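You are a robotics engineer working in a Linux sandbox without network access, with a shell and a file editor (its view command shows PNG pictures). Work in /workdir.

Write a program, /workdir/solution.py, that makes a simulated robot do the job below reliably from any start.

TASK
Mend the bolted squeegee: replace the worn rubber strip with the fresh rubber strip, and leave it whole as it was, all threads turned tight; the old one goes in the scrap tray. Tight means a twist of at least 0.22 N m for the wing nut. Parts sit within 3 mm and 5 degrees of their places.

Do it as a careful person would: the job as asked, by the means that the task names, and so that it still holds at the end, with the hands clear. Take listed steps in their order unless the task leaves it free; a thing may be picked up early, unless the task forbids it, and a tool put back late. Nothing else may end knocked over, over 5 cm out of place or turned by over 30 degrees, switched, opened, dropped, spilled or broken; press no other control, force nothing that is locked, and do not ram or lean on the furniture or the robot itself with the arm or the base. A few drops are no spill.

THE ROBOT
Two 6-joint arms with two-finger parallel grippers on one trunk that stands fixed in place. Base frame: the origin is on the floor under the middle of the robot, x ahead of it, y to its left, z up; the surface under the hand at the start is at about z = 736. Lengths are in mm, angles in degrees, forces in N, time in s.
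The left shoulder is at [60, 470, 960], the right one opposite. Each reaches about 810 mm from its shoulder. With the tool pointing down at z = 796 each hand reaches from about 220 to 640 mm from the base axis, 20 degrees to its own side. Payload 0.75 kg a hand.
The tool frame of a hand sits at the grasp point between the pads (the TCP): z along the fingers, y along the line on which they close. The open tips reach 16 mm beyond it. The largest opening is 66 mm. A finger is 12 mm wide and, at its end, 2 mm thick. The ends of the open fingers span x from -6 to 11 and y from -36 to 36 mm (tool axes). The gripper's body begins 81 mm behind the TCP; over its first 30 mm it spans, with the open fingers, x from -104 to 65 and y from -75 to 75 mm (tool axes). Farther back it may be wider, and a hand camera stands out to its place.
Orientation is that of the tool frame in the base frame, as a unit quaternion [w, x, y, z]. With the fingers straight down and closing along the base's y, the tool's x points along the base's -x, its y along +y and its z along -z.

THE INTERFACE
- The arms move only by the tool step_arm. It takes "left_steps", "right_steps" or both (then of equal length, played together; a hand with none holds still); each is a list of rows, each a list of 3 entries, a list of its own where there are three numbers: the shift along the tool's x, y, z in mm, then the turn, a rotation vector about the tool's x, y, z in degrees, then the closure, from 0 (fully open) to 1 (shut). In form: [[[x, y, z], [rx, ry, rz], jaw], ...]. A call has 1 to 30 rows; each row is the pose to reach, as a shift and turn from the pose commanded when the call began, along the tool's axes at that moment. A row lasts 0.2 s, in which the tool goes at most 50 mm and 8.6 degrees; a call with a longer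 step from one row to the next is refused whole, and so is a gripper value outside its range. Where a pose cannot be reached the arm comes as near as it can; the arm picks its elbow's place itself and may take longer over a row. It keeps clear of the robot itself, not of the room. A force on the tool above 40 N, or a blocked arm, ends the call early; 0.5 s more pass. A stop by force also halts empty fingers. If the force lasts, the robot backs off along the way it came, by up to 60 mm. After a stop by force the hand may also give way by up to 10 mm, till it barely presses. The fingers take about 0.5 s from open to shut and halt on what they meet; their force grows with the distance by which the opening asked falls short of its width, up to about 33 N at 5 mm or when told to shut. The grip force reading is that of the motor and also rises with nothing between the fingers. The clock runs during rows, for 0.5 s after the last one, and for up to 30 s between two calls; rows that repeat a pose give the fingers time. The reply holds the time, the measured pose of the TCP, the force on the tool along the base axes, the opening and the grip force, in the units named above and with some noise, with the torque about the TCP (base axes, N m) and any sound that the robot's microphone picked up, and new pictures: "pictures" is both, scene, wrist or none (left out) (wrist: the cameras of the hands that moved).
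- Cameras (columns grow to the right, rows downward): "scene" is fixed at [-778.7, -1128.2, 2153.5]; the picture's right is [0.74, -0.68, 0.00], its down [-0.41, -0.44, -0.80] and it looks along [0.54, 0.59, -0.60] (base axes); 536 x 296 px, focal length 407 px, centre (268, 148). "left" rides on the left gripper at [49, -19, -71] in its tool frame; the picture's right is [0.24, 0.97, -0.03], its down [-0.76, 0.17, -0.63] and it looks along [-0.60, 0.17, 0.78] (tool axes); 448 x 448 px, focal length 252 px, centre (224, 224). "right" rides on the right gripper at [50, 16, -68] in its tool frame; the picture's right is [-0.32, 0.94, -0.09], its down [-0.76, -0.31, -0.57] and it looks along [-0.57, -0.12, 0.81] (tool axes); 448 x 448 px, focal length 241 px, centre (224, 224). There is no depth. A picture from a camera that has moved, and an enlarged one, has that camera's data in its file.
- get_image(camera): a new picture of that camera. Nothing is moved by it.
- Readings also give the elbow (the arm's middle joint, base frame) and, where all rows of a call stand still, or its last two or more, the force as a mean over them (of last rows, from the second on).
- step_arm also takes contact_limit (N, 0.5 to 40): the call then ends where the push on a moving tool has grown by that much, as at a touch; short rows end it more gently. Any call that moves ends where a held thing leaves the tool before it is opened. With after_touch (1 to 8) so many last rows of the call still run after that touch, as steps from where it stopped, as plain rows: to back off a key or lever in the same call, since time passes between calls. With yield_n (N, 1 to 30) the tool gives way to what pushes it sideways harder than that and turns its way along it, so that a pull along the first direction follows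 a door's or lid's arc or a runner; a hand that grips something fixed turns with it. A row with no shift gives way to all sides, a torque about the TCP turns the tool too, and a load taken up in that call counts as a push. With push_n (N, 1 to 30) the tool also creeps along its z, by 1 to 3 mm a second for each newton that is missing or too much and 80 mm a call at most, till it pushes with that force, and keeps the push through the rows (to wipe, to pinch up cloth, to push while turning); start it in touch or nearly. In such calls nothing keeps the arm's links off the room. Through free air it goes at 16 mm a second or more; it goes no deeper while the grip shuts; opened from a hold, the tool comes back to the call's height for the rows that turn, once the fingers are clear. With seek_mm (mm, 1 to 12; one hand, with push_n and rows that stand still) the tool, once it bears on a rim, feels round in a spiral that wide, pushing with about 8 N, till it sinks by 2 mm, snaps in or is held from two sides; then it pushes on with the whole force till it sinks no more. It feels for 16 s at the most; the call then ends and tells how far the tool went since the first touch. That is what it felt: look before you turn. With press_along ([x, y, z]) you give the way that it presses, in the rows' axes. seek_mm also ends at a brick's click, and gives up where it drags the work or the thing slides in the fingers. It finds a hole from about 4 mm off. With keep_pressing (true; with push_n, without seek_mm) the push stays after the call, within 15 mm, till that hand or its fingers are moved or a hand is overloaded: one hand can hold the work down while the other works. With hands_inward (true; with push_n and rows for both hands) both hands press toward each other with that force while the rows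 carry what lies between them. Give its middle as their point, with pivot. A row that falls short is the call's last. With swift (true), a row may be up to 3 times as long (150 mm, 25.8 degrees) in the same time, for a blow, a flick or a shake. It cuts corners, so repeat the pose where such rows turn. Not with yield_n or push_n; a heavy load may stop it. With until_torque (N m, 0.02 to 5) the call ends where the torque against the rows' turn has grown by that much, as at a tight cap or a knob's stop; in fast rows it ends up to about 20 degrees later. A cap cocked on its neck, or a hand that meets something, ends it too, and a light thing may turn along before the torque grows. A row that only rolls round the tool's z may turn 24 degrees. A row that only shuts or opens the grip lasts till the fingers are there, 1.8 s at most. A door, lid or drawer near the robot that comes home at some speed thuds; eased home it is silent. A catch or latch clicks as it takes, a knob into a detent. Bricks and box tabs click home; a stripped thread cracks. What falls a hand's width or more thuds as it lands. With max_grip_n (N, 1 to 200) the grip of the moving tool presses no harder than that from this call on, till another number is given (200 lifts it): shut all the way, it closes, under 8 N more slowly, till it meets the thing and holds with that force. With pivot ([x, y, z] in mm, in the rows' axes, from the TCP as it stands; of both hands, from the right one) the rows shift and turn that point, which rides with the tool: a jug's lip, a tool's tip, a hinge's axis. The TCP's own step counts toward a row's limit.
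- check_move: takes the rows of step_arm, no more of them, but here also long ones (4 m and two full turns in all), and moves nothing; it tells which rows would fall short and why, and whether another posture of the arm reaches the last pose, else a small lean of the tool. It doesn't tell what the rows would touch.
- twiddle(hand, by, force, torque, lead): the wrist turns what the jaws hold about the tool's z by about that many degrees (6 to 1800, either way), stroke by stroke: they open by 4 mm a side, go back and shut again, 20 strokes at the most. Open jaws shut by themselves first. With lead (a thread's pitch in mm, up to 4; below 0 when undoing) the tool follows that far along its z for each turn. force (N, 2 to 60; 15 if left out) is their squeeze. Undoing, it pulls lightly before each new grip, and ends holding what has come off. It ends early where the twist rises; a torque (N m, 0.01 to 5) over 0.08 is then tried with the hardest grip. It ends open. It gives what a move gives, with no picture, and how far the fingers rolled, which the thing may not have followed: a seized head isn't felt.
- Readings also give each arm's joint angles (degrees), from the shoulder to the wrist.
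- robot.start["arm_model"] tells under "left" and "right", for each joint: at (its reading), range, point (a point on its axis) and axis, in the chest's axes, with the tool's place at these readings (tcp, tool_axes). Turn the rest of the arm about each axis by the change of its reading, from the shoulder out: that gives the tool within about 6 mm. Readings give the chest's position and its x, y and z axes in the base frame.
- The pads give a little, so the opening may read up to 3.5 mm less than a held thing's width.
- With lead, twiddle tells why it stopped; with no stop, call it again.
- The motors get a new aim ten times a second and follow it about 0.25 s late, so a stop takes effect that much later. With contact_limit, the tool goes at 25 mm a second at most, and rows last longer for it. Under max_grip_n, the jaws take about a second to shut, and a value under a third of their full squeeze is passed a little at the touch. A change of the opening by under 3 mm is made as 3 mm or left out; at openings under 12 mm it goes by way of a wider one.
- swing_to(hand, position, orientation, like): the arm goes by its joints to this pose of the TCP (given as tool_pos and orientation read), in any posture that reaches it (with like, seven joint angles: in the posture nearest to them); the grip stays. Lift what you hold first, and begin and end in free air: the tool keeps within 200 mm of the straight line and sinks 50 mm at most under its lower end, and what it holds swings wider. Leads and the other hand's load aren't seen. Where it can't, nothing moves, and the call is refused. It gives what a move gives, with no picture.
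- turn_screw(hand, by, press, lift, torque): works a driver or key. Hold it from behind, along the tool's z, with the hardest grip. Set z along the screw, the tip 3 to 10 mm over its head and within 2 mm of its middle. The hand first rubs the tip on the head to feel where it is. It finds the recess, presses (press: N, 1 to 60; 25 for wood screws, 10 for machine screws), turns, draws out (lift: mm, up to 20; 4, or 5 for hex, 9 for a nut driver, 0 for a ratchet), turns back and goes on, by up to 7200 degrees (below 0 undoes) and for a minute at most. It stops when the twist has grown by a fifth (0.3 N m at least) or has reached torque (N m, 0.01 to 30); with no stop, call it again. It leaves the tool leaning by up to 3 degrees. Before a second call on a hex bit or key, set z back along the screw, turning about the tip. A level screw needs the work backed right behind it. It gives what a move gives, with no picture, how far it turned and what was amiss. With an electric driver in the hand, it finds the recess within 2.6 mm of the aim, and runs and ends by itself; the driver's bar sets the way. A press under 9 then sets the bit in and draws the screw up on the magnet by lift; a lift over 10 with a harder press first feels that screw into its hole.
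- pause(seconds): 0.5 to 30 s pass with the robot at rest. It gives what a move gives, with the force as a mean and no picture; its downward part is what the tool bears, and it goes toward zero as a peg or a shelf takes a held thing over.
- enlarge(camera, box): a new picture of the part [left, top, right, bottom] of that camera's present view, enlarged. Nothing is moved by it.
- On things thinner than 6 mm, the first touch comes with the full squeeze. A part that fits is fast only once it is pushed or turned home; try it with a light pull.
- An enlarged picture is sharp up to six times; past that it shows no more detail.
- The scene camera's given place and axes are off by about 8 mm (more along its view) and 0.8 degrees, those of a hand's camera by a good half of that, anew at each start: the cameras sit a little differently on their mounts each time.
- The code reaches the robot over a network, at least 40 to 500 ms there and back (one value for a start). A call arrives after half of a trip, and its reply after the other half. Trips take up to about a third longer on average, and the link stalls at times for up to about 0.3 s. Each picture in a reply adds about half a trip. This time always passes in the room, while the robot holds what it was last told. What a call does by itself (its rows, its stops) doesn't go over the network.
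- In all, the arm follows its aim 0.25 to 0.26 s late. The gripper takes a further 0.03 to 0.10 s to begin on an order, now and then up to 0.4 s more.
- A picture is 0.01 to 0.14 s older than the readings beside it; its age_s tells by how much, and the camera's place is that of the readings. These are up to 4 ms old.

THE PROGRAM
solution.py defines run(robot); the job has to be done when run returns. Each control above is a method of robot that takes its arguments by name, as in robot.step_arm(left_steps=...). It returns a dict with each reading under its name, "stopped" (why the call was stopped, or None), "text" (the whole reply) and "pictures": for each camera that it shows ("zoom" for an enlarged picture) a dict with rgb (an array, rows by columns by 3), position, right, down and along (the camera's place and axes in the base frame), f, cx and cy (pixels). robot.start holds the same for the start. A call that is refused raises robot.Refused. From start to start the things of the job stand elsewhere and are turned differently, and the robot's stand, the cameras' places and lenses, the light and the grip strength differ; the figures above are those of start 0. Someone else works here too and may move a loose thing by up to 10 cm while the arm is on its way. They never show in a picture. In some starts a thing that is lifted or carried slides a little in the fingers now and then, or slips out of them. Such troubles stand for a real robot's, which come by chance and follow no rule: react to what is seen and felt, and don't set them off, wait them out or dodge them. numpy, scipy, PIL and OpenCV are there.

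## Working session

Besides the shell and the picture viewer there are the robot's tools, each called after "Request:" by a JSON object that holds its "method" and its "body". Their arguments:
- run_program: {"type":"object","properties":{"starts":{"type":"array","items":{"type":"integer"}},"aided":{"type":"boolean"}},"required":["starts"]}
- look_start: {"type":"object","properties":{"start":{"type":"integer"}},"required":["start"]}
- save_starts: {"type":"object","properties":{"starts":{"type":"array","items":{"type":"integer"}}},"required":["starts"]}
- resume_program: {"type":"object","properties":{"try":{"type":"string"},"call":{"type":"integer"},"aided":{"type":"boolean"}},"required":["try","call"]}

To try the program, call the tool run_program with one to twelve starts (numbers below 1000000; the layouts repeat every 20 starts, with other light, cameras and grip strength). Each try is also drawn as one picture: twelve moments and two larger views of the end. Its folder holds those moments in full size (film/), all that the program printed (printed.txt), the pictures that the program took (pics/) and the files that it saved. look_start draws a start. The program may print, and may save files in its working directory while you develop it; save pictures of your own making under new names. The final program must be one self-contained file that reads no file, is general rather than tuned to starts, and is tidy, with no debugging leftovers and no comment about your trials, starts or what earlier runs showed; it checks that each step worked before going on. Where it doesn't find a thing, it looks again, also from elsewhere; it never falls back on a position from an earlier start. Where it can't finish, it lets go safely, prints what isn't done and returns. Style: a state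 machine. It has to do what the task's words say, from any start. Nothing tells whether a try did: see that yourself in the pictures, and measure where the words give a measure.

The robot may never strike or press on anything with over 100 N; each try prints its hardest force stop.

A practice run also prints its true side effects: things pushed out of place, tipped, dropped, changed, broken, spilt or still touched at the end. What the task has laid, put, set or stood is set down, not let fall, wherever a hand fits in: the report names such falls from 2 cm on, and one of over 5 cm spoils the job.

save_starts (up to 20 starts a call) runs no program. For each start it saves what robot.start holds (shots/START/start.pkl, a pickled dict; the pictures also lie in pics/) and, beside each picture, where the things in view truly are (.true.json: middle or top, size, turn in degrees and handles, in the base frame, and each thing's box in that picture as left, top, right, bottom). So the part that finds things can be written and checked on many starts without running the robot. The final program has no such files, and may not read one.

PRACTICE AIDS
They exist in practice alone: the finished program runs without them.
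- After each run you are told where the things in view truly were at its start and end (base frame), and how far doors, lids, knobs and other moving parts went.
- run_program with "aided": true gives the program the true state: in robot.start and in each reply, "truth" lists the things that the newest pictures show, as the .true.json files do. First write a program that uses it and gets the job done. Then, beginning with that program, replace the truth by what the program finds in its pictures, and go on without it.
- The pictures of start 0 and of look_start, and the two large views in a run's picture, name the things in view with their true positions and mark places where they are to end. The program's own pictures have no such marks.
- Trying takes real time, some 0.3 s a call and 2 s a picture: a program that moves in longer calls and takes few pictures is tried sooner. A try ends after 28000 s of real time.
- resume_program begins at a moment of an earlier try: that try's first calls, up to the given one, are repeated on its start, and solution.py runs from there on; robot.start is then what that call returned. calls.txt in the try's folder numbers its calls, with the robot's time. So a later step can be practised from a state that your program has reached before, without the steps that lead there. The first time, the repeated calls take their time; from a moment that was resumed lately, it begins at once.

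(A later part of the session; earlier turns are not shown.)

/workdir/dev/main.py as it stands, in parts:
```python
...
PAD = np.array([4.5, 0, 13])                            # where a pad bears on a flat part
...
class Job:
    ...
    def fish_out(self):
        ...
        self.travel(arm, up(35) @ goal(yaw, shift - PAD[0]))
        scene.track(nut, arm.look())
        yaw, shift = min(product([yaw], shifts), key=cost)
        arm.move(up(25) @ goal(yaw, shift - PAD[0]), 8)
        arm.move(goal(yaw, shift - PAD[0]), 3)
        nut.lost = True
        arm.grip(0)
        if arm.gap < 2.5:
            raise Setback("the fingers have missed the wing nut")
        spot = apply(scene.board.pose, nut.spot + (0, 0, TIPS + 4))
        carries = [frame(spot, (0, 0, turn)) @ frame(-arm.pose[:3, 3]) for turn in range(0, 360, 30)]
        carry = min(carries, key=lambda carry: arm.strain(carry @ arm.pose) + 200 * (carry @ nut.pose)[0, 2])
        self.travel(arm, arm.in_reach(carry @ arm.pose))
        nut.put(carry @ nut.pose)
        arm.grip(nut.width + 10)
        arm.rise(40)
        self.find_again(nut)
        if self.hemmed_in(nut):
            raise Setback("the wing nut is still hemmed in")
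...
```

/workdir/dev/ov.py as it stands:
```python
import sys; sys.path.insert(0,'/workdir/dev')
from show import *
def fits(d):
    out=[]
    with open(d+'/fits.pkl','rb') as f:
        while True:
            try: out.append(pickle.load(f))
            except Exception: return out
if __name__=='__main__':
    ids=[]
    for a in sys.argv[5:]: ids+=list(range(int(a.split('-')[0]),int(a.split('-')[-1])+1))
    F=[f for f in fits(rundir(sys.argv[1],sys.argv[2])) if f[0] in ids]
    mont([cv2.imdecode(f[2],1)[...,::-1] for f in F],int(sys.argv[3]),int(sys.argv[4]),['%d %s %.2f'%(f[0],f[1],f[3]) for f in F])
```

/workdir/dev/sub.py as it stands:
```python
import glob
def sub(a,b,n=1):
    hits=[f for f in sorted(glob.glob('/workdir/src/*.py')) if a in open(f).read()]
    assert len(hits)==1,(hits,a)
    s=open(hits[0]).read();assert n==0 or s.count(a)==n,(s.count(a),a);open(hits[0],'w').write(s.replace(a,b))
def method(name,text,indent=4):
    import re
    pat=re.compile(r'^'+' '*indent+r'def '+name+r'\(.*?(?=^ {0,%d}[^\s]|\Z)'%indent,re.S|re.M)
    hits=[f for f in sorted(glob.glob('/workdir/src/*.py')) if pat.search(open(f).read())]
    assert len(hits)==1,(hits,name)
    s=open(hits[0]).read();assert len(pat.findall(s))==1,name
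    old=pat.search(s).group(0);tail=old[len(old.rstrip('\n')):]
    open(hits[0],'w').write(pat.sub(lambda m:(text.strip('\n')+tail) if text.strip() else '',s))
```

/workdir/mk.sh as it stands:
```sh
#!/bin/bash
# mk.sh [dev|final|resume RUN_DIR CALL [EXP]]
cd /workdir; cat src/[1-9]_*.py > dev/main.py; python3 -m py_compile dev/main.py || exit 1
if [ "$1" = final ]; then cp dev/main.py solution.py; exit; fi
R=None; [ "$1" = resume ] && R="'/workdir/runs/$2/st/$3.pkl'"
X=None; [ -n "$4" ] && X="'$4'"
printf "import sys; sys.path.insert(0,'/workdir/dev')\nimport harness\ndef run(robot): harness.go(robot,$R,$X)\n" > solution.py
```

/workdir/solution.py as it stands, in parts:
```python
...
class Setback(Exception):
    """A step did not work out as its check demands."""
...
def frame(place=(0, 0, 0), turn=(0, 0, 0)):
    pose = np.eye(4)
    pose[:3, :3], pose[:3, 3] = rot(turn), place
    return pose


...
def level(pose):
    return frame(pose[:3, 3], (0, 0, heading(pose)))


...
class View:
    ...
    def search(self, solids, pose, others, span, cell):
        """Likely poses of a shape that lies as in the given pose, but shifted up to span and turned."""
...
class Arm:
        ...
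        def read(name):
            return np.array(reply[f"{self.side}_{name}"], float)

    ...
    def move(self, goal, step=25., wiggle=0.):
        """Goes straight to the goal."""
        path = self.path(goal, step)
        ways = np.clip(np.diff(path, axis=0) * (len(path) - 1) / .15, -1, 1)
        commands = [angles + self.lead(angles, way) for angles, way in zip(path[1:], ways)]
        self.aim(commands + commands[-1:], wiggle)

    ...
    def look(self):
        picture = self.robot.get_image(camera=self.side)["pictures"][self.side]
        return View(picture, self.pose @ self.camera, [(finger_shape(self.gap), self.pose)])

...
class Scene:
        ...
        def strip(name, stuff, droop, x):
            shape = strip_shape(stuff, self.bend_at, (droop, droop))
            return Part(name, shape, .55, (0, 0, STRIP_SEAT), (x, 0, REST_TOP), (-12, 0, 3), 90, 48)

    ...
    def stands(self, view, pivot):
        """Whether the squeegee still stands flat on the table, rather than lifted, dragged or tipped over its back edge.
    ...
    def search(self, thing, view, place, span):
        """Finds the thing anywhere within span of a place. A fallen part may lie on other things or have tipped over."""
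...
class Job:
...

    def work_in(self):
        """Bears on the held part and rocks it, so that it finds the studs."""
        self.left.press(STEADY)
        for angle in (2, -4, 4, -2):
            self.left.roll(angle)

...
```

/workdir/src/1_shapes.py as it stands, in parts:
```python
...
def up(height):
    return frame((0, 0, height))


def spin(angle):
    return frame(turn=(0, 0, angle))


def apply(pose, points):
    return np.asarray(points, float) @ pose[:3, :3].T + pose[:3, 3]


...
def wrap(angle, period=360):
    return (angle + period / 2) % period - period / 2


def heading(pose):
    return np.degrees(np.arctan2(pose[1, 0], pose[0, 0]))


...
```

```bash
cd /workdir && cat > dev/p1.py <<'EOF'
from sub import *
sub('''    def work_in(self):
''','''    def slide_off(self):
        """Draws a pinched nut that lies on the squeegee off its nearer end, since a wing may be caught under the bar."""
        scene, arm = self.scene, self.left
        start, before = arm.pose, level(scene.handle.pose)
        across, along = (inv(before) @ start)[:2, 3] / scene.scale
        if not (12 < across < 50 and abs(along) < 105):
            return
        for distance in np.arange(20, 145 - abs(along), 20):
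            arm.move(frame(np.copysign(distance, along) * before[:3, 1]) @ start, 3)
            if not scene.stands(arm.look(), before):
                arm.move(start, 3)
                scene.handle.lost = True
                raise Setback("the wing nut drags the squeegee along")

    def work_in(self):
''')
sub('''            raise Setback("the fingers have missed the wing nut")
''','''            raise Setback("the fingers have missed the wing nut")
        self.slide_off()
''')
EOF
cd dev && python3 p1.py && cd .. && ./mk.sh resume 063_start258 999 && cat solution.py dev/limit dev/inject
```

```text
import sys; sys.path.insert(0,'/workdir/dev')
import harness
def run(robot): harness.go(robot,'/workdir/runs/063_start258/st/999.pkl',None)
6
['stop']
```

Request:
{"method": "resume_program", "body": {"try": "063_start258", "call": 999, "aided": true}}

```text
start 258: the program ran to its end; ended at 1659 s after 152 calls; force stops 0; side effects: none; picture: runs/068_start258/film.png
truly, at the start (base frame, mm): bolted squeegee middle [442.0, 110.0, 764.0], turned -115.0 degrees; fresh rubber strip middle [384.0, 415.0, 766.0], turned -88.0 degrees; clamp bar middle [414.0, 123.0, 769.0], turned -115.0 degrees; wing nut middle [444.0, 186.0, 783.0], turned -115.0 degrees; wing nut middle [414.0, 123.0, 783.0], turned -115.0 degrees; wing nut middle [384.0, 59.0, 784.0], turned 108.0 degrees; worn rubber strip middle [403.0, 128.0, 760.0], turned -115.0 degrees; scrap top [469.0, -168.0, 748.0], turned -94.0 degrees; squeegee parts board middle [490.0, 419.0, 754.0], turned -88.0 degrees; scrap tray middle [469.0, -168.0, 759.0], turned -94.0 degrees
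truly, at the end (base frame, mm): bolted squeegee middle [448.0, 149.0, 764.0], turned -121.0 degrees; fresh rubber strip middle [411.0, 171.0, 760.0], turned -121.0 degrees; clamp bar middle [422.0, 165.0, 769.0], turned -121.0 degrees; wing nut middle [487.0, 218.0, 766.0], turned 143.0 degrees; wing nut middle [563.0, 343.0, 765.0], turned 92.0 degrees; worn rubber strip middle [466.0, -170.0, 752.0], turned 86.0 degrees; squeegee parts board middle [489.0, 421.0, 754.0], turned -88.0 degrees; scrap tray middle [471.0, -169.0, 759.0], turned -94.0 degrees
1026 fish_out: wing nut drags the squeegee along; 1049 fish_out: wing nut drags the squeegee along; 1072 fish_out: wing nut drags the squeegee along; 1095 fish_out: wing nut drags the squeegee along; 1118 fish_out: wing nut drags the squeegee along; 1141 fish_out: wing nut drags the squeegee along; Not done: the wing nut is not fast in its place.
```

```bash
cd /workdir && cp dev/final_063.py solution.py && sed -n 1,200p runs/068_start258/out.txt | cut -c1-230 | awk '$1>=1014 && $1<=1052'
```

```text
1014 l move [437.7 199.2 858.6] err [ 0.6  0.4  2.1  0.  -0.   0. ] q5 25
1015     true bo[434, 116, 764]/-116/0 fr[395, 135, 760]/-116/0 cl[407, 129, 769]/-116/0 wi[468, 190, 765]/139/74 wi[407, 129, 783]/-170/0 wi[563, 343, 765]/92/0 wo[466, -170, 752]/86/180
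1015   SEE wing nut 0.36 FAIL [453.8 201.6 762.1] h -28.0 d [ 0.3  2.4  1.  -0.   0.7  2. ] 
1015   SEE wing nut 0.72  [462.7 190.1 757.3] h -8.8 d [2.1 1.7 1.1 3.2 0.8 0.7] 
1015   SEE wing nut 0.73  [462.6 190.  757.7] h -8.2 d [-0.1 -0.1  0.4 -0.  -0.2  0.6] 
1015   SEE wing nut 0.73  [462.6 189.9 757.9] h -8.1 d [-0.  -0.   0.1  0.4  0.4 -0.2] 
1016 l move [462.6 189.9 832.9] err [-1.4 -0.2 -0.2  0.3  0.1 -0.2] q5 31
1017     true bo[434, 116, 764]/-116/0 fr[395, 135, 760]/-116/0 cl[407, 129, 769]/-116/0 wi[468, 190, 765]/139/74 wi[407, 129, 783]/-170/0 wi[563, 343, 765]/92/0 wo[466, -170, 752]/86/180
1017   SEE wing nut 0.80  [462.3 189.5 758.3] h -4.0 d [-0.2 -0.5  0.4  3.   2.9  0.8] 
1018     true bo[434, 116, 764]/-116/0 fr[395, 135, 760]/-116/0 cl[407, 129, 769]/-116/0 wi[468, 190, 765]/139/74 wi[407, 129, 783]/-170/0 wi[563, 343, 765]/92/0 wo[466, -170, 752]/86/180
1018   SEE squeegee 0.81  [408.  135.7 737.9] h -24.7 d [-0.8  1.  -1.5  0.   0.2 -0.6] 
1018 === STATE fish_out wing nut
1019 l move [469.8 193.4 805. ] err [ 0.   0.9  1.4 -0.1  0.2  0.1] q5 5
1020     true bo[434, 116, 764]/-116/0 fr[395, 135, 760]/-116/0 cl[407, 129, 769]/-116/0 wi[468, 190, 765]/139/74 wi[407, 129, 783]/-170/0 wi[563, 343, 765]/92/0 wo[466, -170, 752]/86/180
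1020   SEE wing nut 0.74  [461.9 189.7 759. ] h -4.8 d [-0.4  0.2  0.7 -0.8  2.4  0.6] 
1021 l move [469.4 193.7 795.6] err [ 1.4 -0.1  0.9  0.1  0.   0.3] q5 5
1022 l move [469.4 193.7 770.6] err [ 1.2 -0.4  1.6 -0.2 -0.2 -0. ] q5 5
1023 l grip 0 16.9
1024 l move [478.1 211.4 768.9] err [ 2.   2.9 -0.   0.  -0.4  0.1] q5 3
1025     true bo[440, 130, 764]/-117/0 fr[402, 150, 760]/-117/0 cl[413, 144, 769]/-117/0 wi[475, 204, 765]/147/77 wi[413, 144, 783]/-171/0 wi[563, 343, 765]/92/0 wo[466, -170, 752]/86/180
1025   SEE squeegee 0.50 FAIL [408.1 139.2 737.9] h -25.9 d [ 0.1  3.5  0.   0.1 -0.1 -1.2] 
1025   SEE squeegee 0.50 FAIL [408.1 139.2 737.9] h -25.9 d [ 0.1  3.5  0.   0.1 -0.1 -1.2] 
1026 l move [469.8 193.2 768.9] err [-2.7 -4.4  0.2 -0.1  0.2 -0.5] q5 6
1026 !!! SETBACK fish_out the wing nut drags the squeegee along
1026 === STATE recover wing nut
1028 r grip 66 65.9
1029 r move [ 300.  -422.8  988.6] err [-0.6  0.3 -0.1 -0.1  0.1 -0.1] q5 11
1031 l grip 56 56.3
1032 l move [472.  196.8 838.6] err [ 0.3 -0.1 -0.6 -0.1 -0.1  0.2] q5 5
1033 l move [408.  135.7 978.6] err [ 0.7 -1.1  1.7 -0.  -0.   0.2] q5 37
1034     true bo[437, 120, 764]/-117/0 fr[398, 140, 760]/-117/0 cl[410, 134, 769]/-117/0 wi[471, 193, 765]/148/79 wi[410, 134, 783]/-171/0 wi[563, 343, 765]/92/0 wo[466, -170, 752]/86/180
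1034   SEE squeegee 0.88  [410.5 141.6 738.8] h -25.6 d [-0.2 -0.2  0.2  0.6  1.7  4.4] 
1034   SEE squeegee 0.90  [410.2 141.6 738.9] h -25.6 d [-0.2  0.   0.2  0.   0.7  0. ] 
1035 l move [410.2 141.6 978.6] err [ 0.3 -0.5  0.3 -0.5 -0.1  0.1] q5 36
1036     true bo[437, 120, 764]/-117/0 fr[398, 140, 760]/-117/0 cl[410, 134, 769]/-117/0 wi[471, 193, 765]/148/79 wi[410, 134, 783]/-171/0 wi[563, 343, 765]/92/0 wo[466, -170, 752]/86/180
1036   SEE squeegee 0.89  [411.  141.5 739.2] h -25.6 d [-2.  -2.3  0.6  0.6  1.6  4.4] 
1036   SEE squeegee 0.89  [410.6 141.6 739.2] h -25.6 d [-0.4  0.  -0.   0.2  0.9 -0. ] 
1037 l move [461.9 189.7 858.6] err [ 0.9 -0.4  1.7 -0.2 -0.2  0.3] q5 26
1038     true bo[437, 120, 764]/-117/0 fr[398, 140, 760]/-117/0 cl[410, 134, 769]/-117/0 wi[471, 193, 765]/148/79 wi[410, 134, 783]/-171/0 wi[563, 343, 765]/92/0 wo[466, -170, 752]/86/180
1038   SEE wing nut 0.35 FAIL [467.1 196.1 773.2] h -120.0 d [ 1.2 -1.5  0.1  2.7  2.4 -0. ] 
1038   SEE wing nut 0.71  [466.1 193.1 756.3] h -7.6 d [ 1.  -1.5  0.1  5.9 -2.9  2.7] 
1038   SEE wing nut 0.74  [466.5 193.2 755.9] h 15.1 d [-0.   0.1  0.8 -2.2  2.1 -0.8] 
1038   SEE wing nut 0.68  [466.6 193.2 755.9] h -164.7 d [ 0.   0.   0.   0.   0.1 -0. ] 
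1039 l move [466.6 193.2 830.9] err [-0.3  0.3 -0.5  0.2  0.   0.1] q5 30
1040     true bo[437, 120, 764]/-117/0 fr[398, 140, 760]/-117/0 cl[410, 134, 769]/-117/0 wi[471, 193, 765]/148/79 wi[410, 134, 783]/-171/0 wi[563, 343, 765]/92/0 wo[466, -170, 752]/86/180
1040   SEE wing nut 0.72  [466.6 192.2 757.2] h -168.5 d [ 0.  -1.   1.3 -0.8 -0.7 -1.5] 
1041     true bo[437, 120, 764]/-117/0 fr[398, 140, 760]/-117/0 cl[410, 134, 769]/-117/0 wi[471, 193, 765]/148/79 wi[410, 134, 783]/-171/0 wi[563, 343, 765]/92/0 wo[466, -170, 752]/86/180
1041   SEE squeegee 0.81  [410.7 140.5 738.2] h -25.8 d [ 0.1 -1.1 -1.   0.   0.1 -0.2] 
1041 === STATE fish_out wing nut
1042 l move [473.6 196.4 803.8] err [-0.8 -0.1  0.5 -0.  -0.1  0.1] q5 4
1043     true bo[437, 120, 764]/-117/0 fr[398, 140, 760]/-117/0 cl[410, 134, 769]/-117/0 wi[471, 193, 765]/148/79 wi[410, 134, 783]/-171/0 wi[563, 343, 765]/92/0 wo[466, -170, 752]/86/180
1043   SEE wing nut 0.72  [465.8 192.3 759.8] h -178.2 d [-0.4  0.   1.4  6.   0.5  2.6] 
1044 l move [473.1 196.5 796.2] err [ 0.4 -0.7  2.8 -0.2 -0.3 -0.3] q5 4
1045 l move [473.1 196.5 771.2] err [ 1.  -1.3  1.9 -0.2 -0.2 -0. ] q5 4
1046 l grip 0 16.4
1047 l move [480.9 215.5 768.8] err [ 1.2  3.  -0.4  0.  -0.1  0. ] q5 2
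1048     true bo[443, 135, 764]/-118/0 fr[405, 155, 760]/-117/0 cl[417, 149, 769]/-117/0 wi[479, 208, 765]/148/79 wi[416, 149, 783]/-172/0 wi[563, 343, 765]/92/0 wo[466, -170, 752]/86/180
1048   SEE squeegee 0.44 FAIL [411.  143.6 738.1] h -26.4 d [ 0.2  3.1 -0.   0.1 -0.  -0.7] 
1048   SEE squeegee 0.44 FAIL [411.  143.6 738.1] h -26.4 d [ 0.2  3.1 -0.   0.1 -0.  -0.7] 
1049 l move [472.2 197.5 768.8] err [-2.8 -4.1 -0.  -0.3  0.1 -0.3] q5 4
1049 !!! SETBACK fish_out the wing nut drags the squeegee along
1049 === STATE recover wing nut
1051 r grip 66 65.9
1052 r move [ 300.  -422.8  988.6] err [-0.3  0.3  0.1 -0.1  0.1 -0.1] q5 11
```

```bash
cd /workdir && cat dev/mm.py; ls runs/068_start258/pics | head -40
```

```text
# mm.py cols size run:start:ids[o] ...   (o = overlay)
import sys; sys.path.insert(0,'/workdir/dev')
from ov import *
ims=[];lab=[]
for a in sys.argv[3:]:
    r,s,ids=a.split(':');o=ids.endswith('o');ids=ids.rstrip('o')
    ids=[i for x in ids.split(',') for i in range(int(x.split('-')[0]),int(x.split('-')[-1])+1)];d=rundir(r,s)
    if o:
        for f in fits(d):
            if f[0] in ids: ims.append(cv2.imdecode(f[2],1)[...,::-1]);lab.append('s%s %d %s %.2f'%(s,f[0],f[1],f[3]))
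    else:
        for x in pics(d):
            if x[0] in ids: ims.append(x[2]['rgb']);lab.append(f's{s} {x[0]}')
mont(ims,int(sys.argv[1]),int(sys.argv[2]),lab)
1074_left.json
1074_left.png
1076_left.json
1076_left.png
1078_left.json
1078_left.png
1080_left.json
1080_left.png
1082_left.json
1082_left.png
1084_left.json
1084_left.png
1085_left.json
1085_left.png
1087_left.json
1087_left.png
1092_left.json
1092_left.png
1101_left.json
1101_left.png
1103_left.json
1103_left.png
1105_left.json
1105_left.png
1107_left.json
1107_left.png
1108_left.json
1108_left.png
1110_left.json
1110_left.png
1116_left.json
1116_left.png
1125_left.json
1125_left.png
1127_left.json
1127_left.png
1129_left.json
1129_left.png
1131_left.json
1131_left.png
```

```bash
cd /workdir && cat > dev/p1.py <<'EOF'
from sub import *
method('slide_off','''
    def twist_free(self):
        """Turns a pinched nut's wings toward the squeegee's length, as they may be wedged across it, and lifts it a little."""
        scene, arm, nut = self.scene, self.left, self.part
        start, pads = arm.pose, frame(apply(arm.pose, PAD))
        askew = wrap(heading(nut.pose @ spin(90)) - heading(scene.handle.pose), 180)
        twisted = pads @ spin(np.copysign(30, askew) * (-1) ** nut.tries) @ inv(pads) @ start
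        nut.tries += 1
        arm.move(twisted, 3)
        arm.move(up(15) @ twisted, 2, 3)
        if not scene.stands(arm.look(), pads):
            arm.move(twisted, 2)
            arm.move(start, 3)
            scene.handle.lost = True
            raise Setback("the wing nut takes the squeegee along")
''')
sub('self.slide_off()','self.twist_free()')
sub(' * (-1) ** nut.tries) @ inv(pads) @ start\n        nut.tries += 1\n',') @ inv(pads) @ start\n')
EOF
cd dev && python3 p1.py && cd .. && grep -n "def wrap" -A4 src/1_shapes.py && grep -n "def heading" -A4 src/1_shapes.py && grep -n "def level" -A4 src/1_shapes.py && ./mk.sh resume 063_start258 999
```

```text
58:def wrap(angle, period=360):
59-    return (angle + period / 2) % period - period / 2
60-
61-
62-def heading(pose):
62:def heading(pose):
63-    return np.degrees(np.arctan2(pose[1, 0], pose[0, 0]))
64-
65-
66-def tilt(pose):
70:def level(pose):
71-    return frame(pose[:3, 3], (0, 0, heading(pose)))
72-
73-
74-def error(pose, goal):
```

Request:
{"method": "resume_program", "body": {"try": "063_start258", "call": 999, "aided": true}}

```text
start 258: the program ran to its end; ended at 1569 s after 89 calls; force stops 0; side effects: none; picture: runs/069_start258/film.png
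truly, at the start (base frame, mm): bolted squeegee middle [442.0, 110.0, 764.0], turned -115.0 degrees; fresh rubber strip middle [384.0, 415.0, 766.0], turned -88.0 degrees; clamp bar middle [414.0, 123.0, 769.0], turned -115.0 degrees; wing nut middle [444.0, 186.0, 783.0], turned -115.0 degrees; wing nut middle [414.0, 123.0, 783.0], turned -115.0 degrees; wing nut middle [384.0, 59.0, 784.0], turned 108.0 degrees; worn rubber strip middle [403.0, 128.0, 760.0], turned -115.0 degrees; scrap top [469.0, -168.0, 748.0], turned -94.0 degrees; squeegee parts board middle [490.0, 419.0, 754.0], turned -88.0 degrees; scrap tray middle [469.0, -168.0, 759.0], turned -94.0 degrees
truly, at the end (base frame, mm): fresh rubber strip middle [405.0, 126.0, 760.0], turned -107.0 degrees; wing nut middle [561.0, 507.0, 765.0], turned 83.0 degrees; worn rubber strip middle [466.0, -170.0, 752.0], turned 86.0 degrees; squeegee parts board middle [489.0, 422.0, 754.0], turned -88.0 degrees; scrap tray middle [471.0, -169.0, 759.0], turned -94.0 degrees; leaflet middle [794.0, 168.0, 876.0], turned -88.0 degrees
1028 fish_out: wing nut takes the squeegee along; SystemError: stop
```

```bash
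cd /workdir && cp dev/final_063.py solution.py && cat runs/069_start258/out.txt | awk '$1>=1018 && $1<=1100' | grep -v "r move\|r grip" | sed 's/ wo\[[^ ]*, [^ ]*, [^ ]*//; s/ fr\[[^ ]*, [^ ]*, [^ ]*//; s/ cl\[[^ ]*, [^ ]*, [^ ]*//' | cut -c1-170
```

```text
1018     true bo[434, 116, 764]/-116/0 wi[468, 190, 765]/139/74 wi[407, 129, 783]/-170/0 wi[563, 343, 765]/92/0
1018   SEE squeegee 0.81  [407.8 135.6 738.3] h -24.8 d [-0.4  0.4 -1.2  0.   0.2 -0.2] 
1018 === STATE fish_out wing nut
1019 l move [470.  193.4 804.4] err [ 0.8  1.   1.1 -0.2  0.1 -0.1] q5 6
1020     true bo[434, 116, 764]/-116/0 wi[468, 190, 765]/139/74 wi[407, 129, 783]/-170/0 wi[563, 343, 765]/92/0
1020   SEE wing nut 0.76  [461.3 189.3 759.9] h -13.9 d [-1.3 -0.1  1.9 -4.   2.6 -2.4] 
1021 l move [469.1 193.3 795.2] err [ 1.2 -0.7  1.  -0.  -0.1  0.1] q5 5
1022 l move [469.1 193.3 770.2] err [ 0.5 -0.4  1.5 -0.2 -0.1 -0. ] q5 5
1023 l grip 0 17.4
1024 l move [467.3 191.9 768.7] err [ 0.   0.9  0.   0.2  0.2 -1. ] q5 -23
1025 l move [467.3 191.9 783.7] err [ 0.7  0.2  3.2 -0.2 -0.4  0.8] q5 -25
1026     true bo[423, 122, 769]/-127/3 wi[467, 188, 777]/114/79 wi[399, 139, 788]/179/3 wi[563, 343, 765]/92/0
1026   SEE squeegee 0.14 FAIL [408.  135.  738.5] h -24.6 d [ 0.2 -0.6  0.2  0.  -0.   0.2] 
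1026   SEE squeegee 0.39 FAIL [400.4 145.9 740.1] h -35.7 d [-0.5  2.9  1.8  0.1 -0.2 -3.8] 
1027 l move [467.3 191.9 768.7] err [ 0.6 -1.7 -1.4 -0.1 -0.1 -0.2] q5 -24
1028 l move [468.8 193.7 768.7] err [-1.   1.5 -0.9  0.   0.3  0.6] q5 5
1028 !!! SETBACK fish_out the wing nut takes the squeegee along
1028 === STATE recover wing nut
1033 l grip 56 56.0
1034 l move [470.  192.5 838.6] err [ 0.7  0.  -0.7  0.1  0.1 -0. ] q5 5
1035 l move [407.8 135.6 978.6] err [ 0.2 -0.7  1.9 -0.3 -0.2  0.2] q5 37
1036     true bo[450, 112, 764]/-104/0 wi[466, 191, 765]/141/78 wi[421, 120, 783]/-159/0 wi[563, 343, 765]/92/0
1036   SEE squeegee 0.90  [423.1 127.9 737.9] h -12.8 d [-0.8  0.7 -0.7  0.5 -0.  -2.8] 
1036   SEE squeegee 0.89  [423.  127.9 737.9] h -12.8 d [-0.1  0.   0.   0.   0.1  0. ] 
1037 l move [412.2 136.6 978.6] err [ 1.2  2.   1.7 -0.2  0.   0.2] q5 37
1038     true bo[450, 112, 764]/-104/0 wi[466, 191, 765]/141/78 wi[421, 120, 783]/-159/0 wi[563, 343, 765]/92/0
1038   SEE squeegee 0.88  [423.2 127.7 738.1] h -12.8 d [-0.1  0.2 -0.5  0.3  0.2 -2.8] 
1038   SEE squeegee 0.94  [422.7 127.8 738.7] h -12.8 d [-0.6  0.2  0.7  0.   0.8 -0. ] 
1039 l move [461.3 189.3 858.6] err [ 1.2 -0.1  1.7 -0.2 -0.3  0.3] q5 26
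1040     true bo[450, 112, 764]/-104/0 wi[466, 191, 765]/141/78 wi[421, 120, 783]/-159/0 wi[563, 343, 765]/92/0
1040   SEE wing nut 0.40 FAIL [461.6 194.  774.1] h 74.9 d [ 2.4 -1.3  0.9 -3.9  4.5  4.8] 
1040   SEE wing nut 0.69  [459.4 191.4 756.2] h -18.9 d [-1.1 -0.8 -0.   4.  -3.  -3.5] 
1040   SEE wing nut 0.71  [459.1 191.5 757.1] h -12.4 d [-0.3  0.   0.9  1.9 -1.9 -0.1] 
1040   SEE wing nut 0.68  [459.1 191.5 757.2] h -12.2 d [-0.   0.   0.1  0.2  0.1 -0.3] 
1041 l move [459.1 191.5 832.2] err [-0.4 -0.7 -1.3  0.1  0.   0. ] q5 31
1042     true bo[450, 112, 764]/-104/0 wi[466, 191, 765]/141/78 wi[421, 120, 783]/-159/0 wi[563, 343, 765]/92/0
1042   SEE wing nut 0.81  [460.6 190.8 756.9] h 4.8 d [ 1.  -0.7  0.9 -3.   2.1 -2.3] 
1043     true bo[450, 112, 764]/-104/0 wi[466, 191, 765]/141/78 wi[421, 120, 783]/-159/0 wi[563, 343, 765]/92/0
1043   SEE squeegee 0.84  [422.3 126.8 738.1] h -13.1 d [-0.4 -1.  -0.6  0.2  0.2 -0.2] 
1043 === STATE fish_out wing nut
1044 l move [468.7 195.5 803.5] err [ 1.1  0.9  2.2 -0.2 -0.2  0.1] q5 17
1045     true bo[450, 112, 764]/-104/0 wi[466, 191, 765]/141/78 wi[421, 120, 783]/-159/0 wi[563, 343, 765]/92/0
1045   SEE wing nut 0.73  [460.4 190.9 756.9] h -3.7 d [-0.3  0.1 -0.  -3.2 -0.3 -1.6] 
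1046 l move [468.6 195.6 793.4] err [ 1.3  0.8  1.8 -0.  -0.1  0.1] q5 17
1047 l move [468.6 195.6 768.4] err [ 1.3  0.2  0.3 -0.2 -0.2  0.2] q5 17
1048 l grip 0 19.6
1049 l move [466.4 192.9 768.1] err [-2.5  0.  -2.3  0.1  0.3 -2.1] q5 -11
1050 l move [466.4 192.9 783.1] err [-0.  -0.4 -0.8  0.2  0.1 -0.3] q5 -13
1051     true bo[446, 113, 764]/-107/0 wi[467, 186, 782]/142/90 wi[417, 122, 783]/-162/0 wi[563, 343, 765]/92/0
1051   SEE squeegee 0.90  [419.2 128.8 738.3] h -15.8 d [-3.1  2.   0.2  0.1 -0.2 -2.7] 
1052 l move [466.5 193.3 838.6] err [-0.4  0.1  0.1  0.1  0.1 -0.1] q5 -13
1054 l move [550.4 515.1 838.6] err [-0.   0.2  1.7 -0.  -0.3  0.3] q5 68
1055 l move [550.4 515.1 768.8] err [ 1.5  0.7  1.1  0.  -0.4  0. ] q5 68
1056 l grip 44 44.5
1057 l move [548.8 514.4 807.2] err [-0.5 -0.3 -1.4  0.   0.1 -0.1] q5 68
1058 l move [549.3 514.8 838.6] err [ 0.2 -0.3 -1.1 -0.1 -0.1 -0.1] q5 69
1059 l move [411.1 135.3 978.6] err [-0.4  0.5  2.2 -0.3 -0.2  0. ] q5 37
1060     true bo[446, 113, 764]/-107/0 wi[555, 512, 762]/-97/90 wi[417, 122, 783]/-162/0 wi[563, 343, 765]/92/0
1060   SEE squeegee 0.93  [418.4 130.1 739.3] h -15.7 d [-2.  -1.7  0.7  0.4  2.1  4.3] 
1060   SEE squeegee 0.94  [418.2 130.1 739.5] h -15.7 d [-0.1  0.1  0.2  0.2  0.3  0. ] 
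1061 l move [480.  511.  858.6] err [-0.   1.4  1.2 -0.1 -0.2  0. ] q5 -8
1062     true bo[446, 113, 764]/-107/0 wi[555, 512, 762]/-97/90 wi[417, 122, 783]/-162/0 wi[563, 343, 765]/92/0
1062   SEE wing nut 0.32 FAIL [544.3 516.4 761.3] h 130.7 d [ 0.6 -0.5  0.2  0.6  1.6  0.7] 
1062   SEE wing nut 0.61  [558.6 520.3 756.7] h -102.7 d [0.7 2.9 0.5 0.  0.2 8. ] 
1062   SEE wing nut 0.63  [557.4 520.8 755.8] h -135.0 d [-1.   0.9  0.2  2.6 -1.3  4.6] 
1062   SEE wing nut 0.65  [557.2 521.  755.9] h 45.0 d [-0.2  0.2  0.1  0.3  0.   0.6] 
1063 l move [557.2 521.  830.9] err [ 0.8  1.1  0.4  0.2 -0.3  0.1] q5 -10
1064     true bo[446, 113, 764]/-107/0 wi[555, 512, 762]/-97/90 wi[417, 122, 783]/-162/0 wi[563, 343, 765]/92/0
1064   SEE wing nut 0.76  [558.7 521.2 757.1] h 84.5 d [ 1.3 -0.1  0.  -3.8  0.9  1.2] 
1064 === STATE pick_tipped wing nut
1066 l move [534.2 523.6 838.6] err [-0.1  0.5 -3.4 -0.2  0.2  0.4] q5 144
1067 l move [534.2 523.6 796.3] err [-0.3  0.7  1.2 -0.  -0.2  0.3] q5 136
1068     true bo[446, 113, 764]/-107/0 wi[555, 512, 762]/-97/90 wi[417, 122, 783]/-162/0 wi[563, 343, 765]/92/0
1068   SEE wing nut 0.80  [560.2 520.6 757.9] h 85.0 d [ 1.5 -0.6  0.7 -2.6  0.3  0.6] 
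1069 l move [535.6 522.8 786.3] err [ 0.2 -1.3  1.2 -0.1 -0.1  0.1] q5 135
1070 l move [535.6 522.8 766.3] err [-0.4 -1.  -0.  -0.1  0.  -0. ] q5 129
1071     true bo[446, 113, 764]/-107/0 wi[555, 512, 762]/-97/90 wi[417, 122, 783]/-162/0 wi[563, 343, 765]/92/0
1071   SEE wing nut 0.75  [560.2 520.7 758.4] h 86.4 d [ 0.   0.   0.5 -3.3 -0.6 -0.5] 
1072 l settle 1 [-0.5 -0.4 -0.5 -0.2  0.1 -0.4]
1073 press 4.0 [536.1 523.2 766.1]
1074 l grip 0 32.6
1075 l move [535.5 521.1 810.8] err [-0.3 -0.9 -3.3  0.   0.3 -0.4] q5 142
1076     true bo[446, 113, 764]/-107/0 wi[555, 512, 810]/-95/90 wi[417, 122, 783]/-162/0 wi[563, 344, 765]/93/0
1076   SEE wing nut 0.73  [560.5 520.6 807. ] h 90.3 d [-0.  -1.1  0.1  0.3 -0.4  2.1] loc [18.4 -0.7 18. ]
1076 === STATE park wing nut
1077 l move [535.7 522.  838.6] err [ 0.4  0.4 -4.2  0.   0.1  0.2] q5 147
1079 l move [457.4 441.1 878.2] err [-0.3 -1.4 -1.7 -0.   0.2 -0.1] q5 -23
1080     true bo[446, 113, 764]/-107/0 wi[454, 437, 870]/75/62 wi[417, 122, 783]/-162/0 wi[563, 344, 765]/93/0
1080   SEE parts board 0.90  [486.3 431.2 738.7] h 3.6 d [1.3 1.7 0.5 0.4 0.3 0. ] 
1081 l move [552.4 516.6 838.6] err [-2.2 -0.7 -1.3 -0.5  0.2 -0. ] q5 -120
1082 l move [552.4 516.6 802.3] err [ 0.6  0.2  0.5 -0.4 -0.1  0.2] q5 -134
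1083     true bo[446, 113, 764]/-107/0 wi[563, 506, 792]/83/17 wi[417, 122, 783]/-162/0 wi[563, 344, 765]/93/0
1083   SEE wing nut 0.76  [551.5 516.7 775.9] h -174.9 d [ 0.1  0.1 -0.1  0.3 -0.1  0.4] loc [18.4 -0.6 18.1]
1084 l move [552.3 516.6 787.4] err [-0.5 -0.  -0.2 -0.3 -0.1  0. ] q5 -138
1085 l move [552.3 516.6 776.9] err [ 0.  -0.   0.4 -0.2 -0.2  0. ] q5 -141
1086 l grip 44 44.7
1087 l move [553.1 516.5 806.6] err [-1.  -1.5 -3.6 -0.5  0.3  0. ] q5 -132
1088     true bo[446, 113, 764]/-107/0 wi[561, 507, 765]/83/0 wi[417, 122, 783]/-162/0 wi[563, 344, 765]/93/0
1088   SEE wing nut 0.83  [552.4 517.8 748.3] h 178.5 d [-0.9  0.9 -2.1 -5.4 -0.9 -4.2] 
1088 === STATE pick wing nut
```

```bash
cd /workdir && ./mk.sh final && cp solution.py dev/final_070.py && rm -rf dev/src_070 && cp -r src dev/src_070 && python3 - <<'EOF'
import ast,re,collections
s=open('/workdir/solution.py').read();t=ast.parse(s)
names=[n.name for n in ast.walk(t) if isinstance(n,(ast.FunctionDef,ast.ClassDef))]
for n in t.body:
    if isinstance(n,ast.Assign):
        names+=[x.id for tg in n.targets for x in ast.walk(tg) if isinstance(x,ast.Name)]
    if isinstance(n,(ast.Import,ast.ImportFrom)): names+=[a.asname or a.name for a in n.names]
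print('unused',[n for n in set(names) if len(re.findall(r'\b'+re.escape(n)+r'\b',s))<2])
print('longest line',max(map(len,s.splitlines())),'lines',len(s.splitlines()))
print([l.strip() for l in s.splitlines() if re.search(r'open\(|truth|pickle|TODO|debug|trial',l)])
EOF
sed -n 1,30p solution.py
```

```text
unused []
longest line 133 lines 1735
[]
"""Mend the bolted squeegee: swap the worn rubber strip for the fresh one.

The left hand undoes the wing nuts, lays them and the clamp bar on the parts
board, and passes the worn strip to the right hand, which lays it in the scrap
tray. The left hand then fits the fresh strip, the bar and the nuts.

Things are found by fitting their outlines to the hand cameras' pictures.
Lengths are in mm, angles in degrees; poses are 4 x 4 matrices.
"""
from contextlib import suppress
from itertools import product

import cv2
import numpy as np
from numpy.linalg import inv, norm
from scipy.ndimage import gaussian_filter1d
from scipy.optimize import least_squares
from scipy.spatial import ConvexHull
from scipy.spatial.transform import Rotation


class Setback(Exception):
    """A step did not work out as its check demands."""


# ---------------------------------------------------------------- geometry

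def rot(vector):
    return Rotation.from_rotvec(vector, degrees=True).as_matrix()
```

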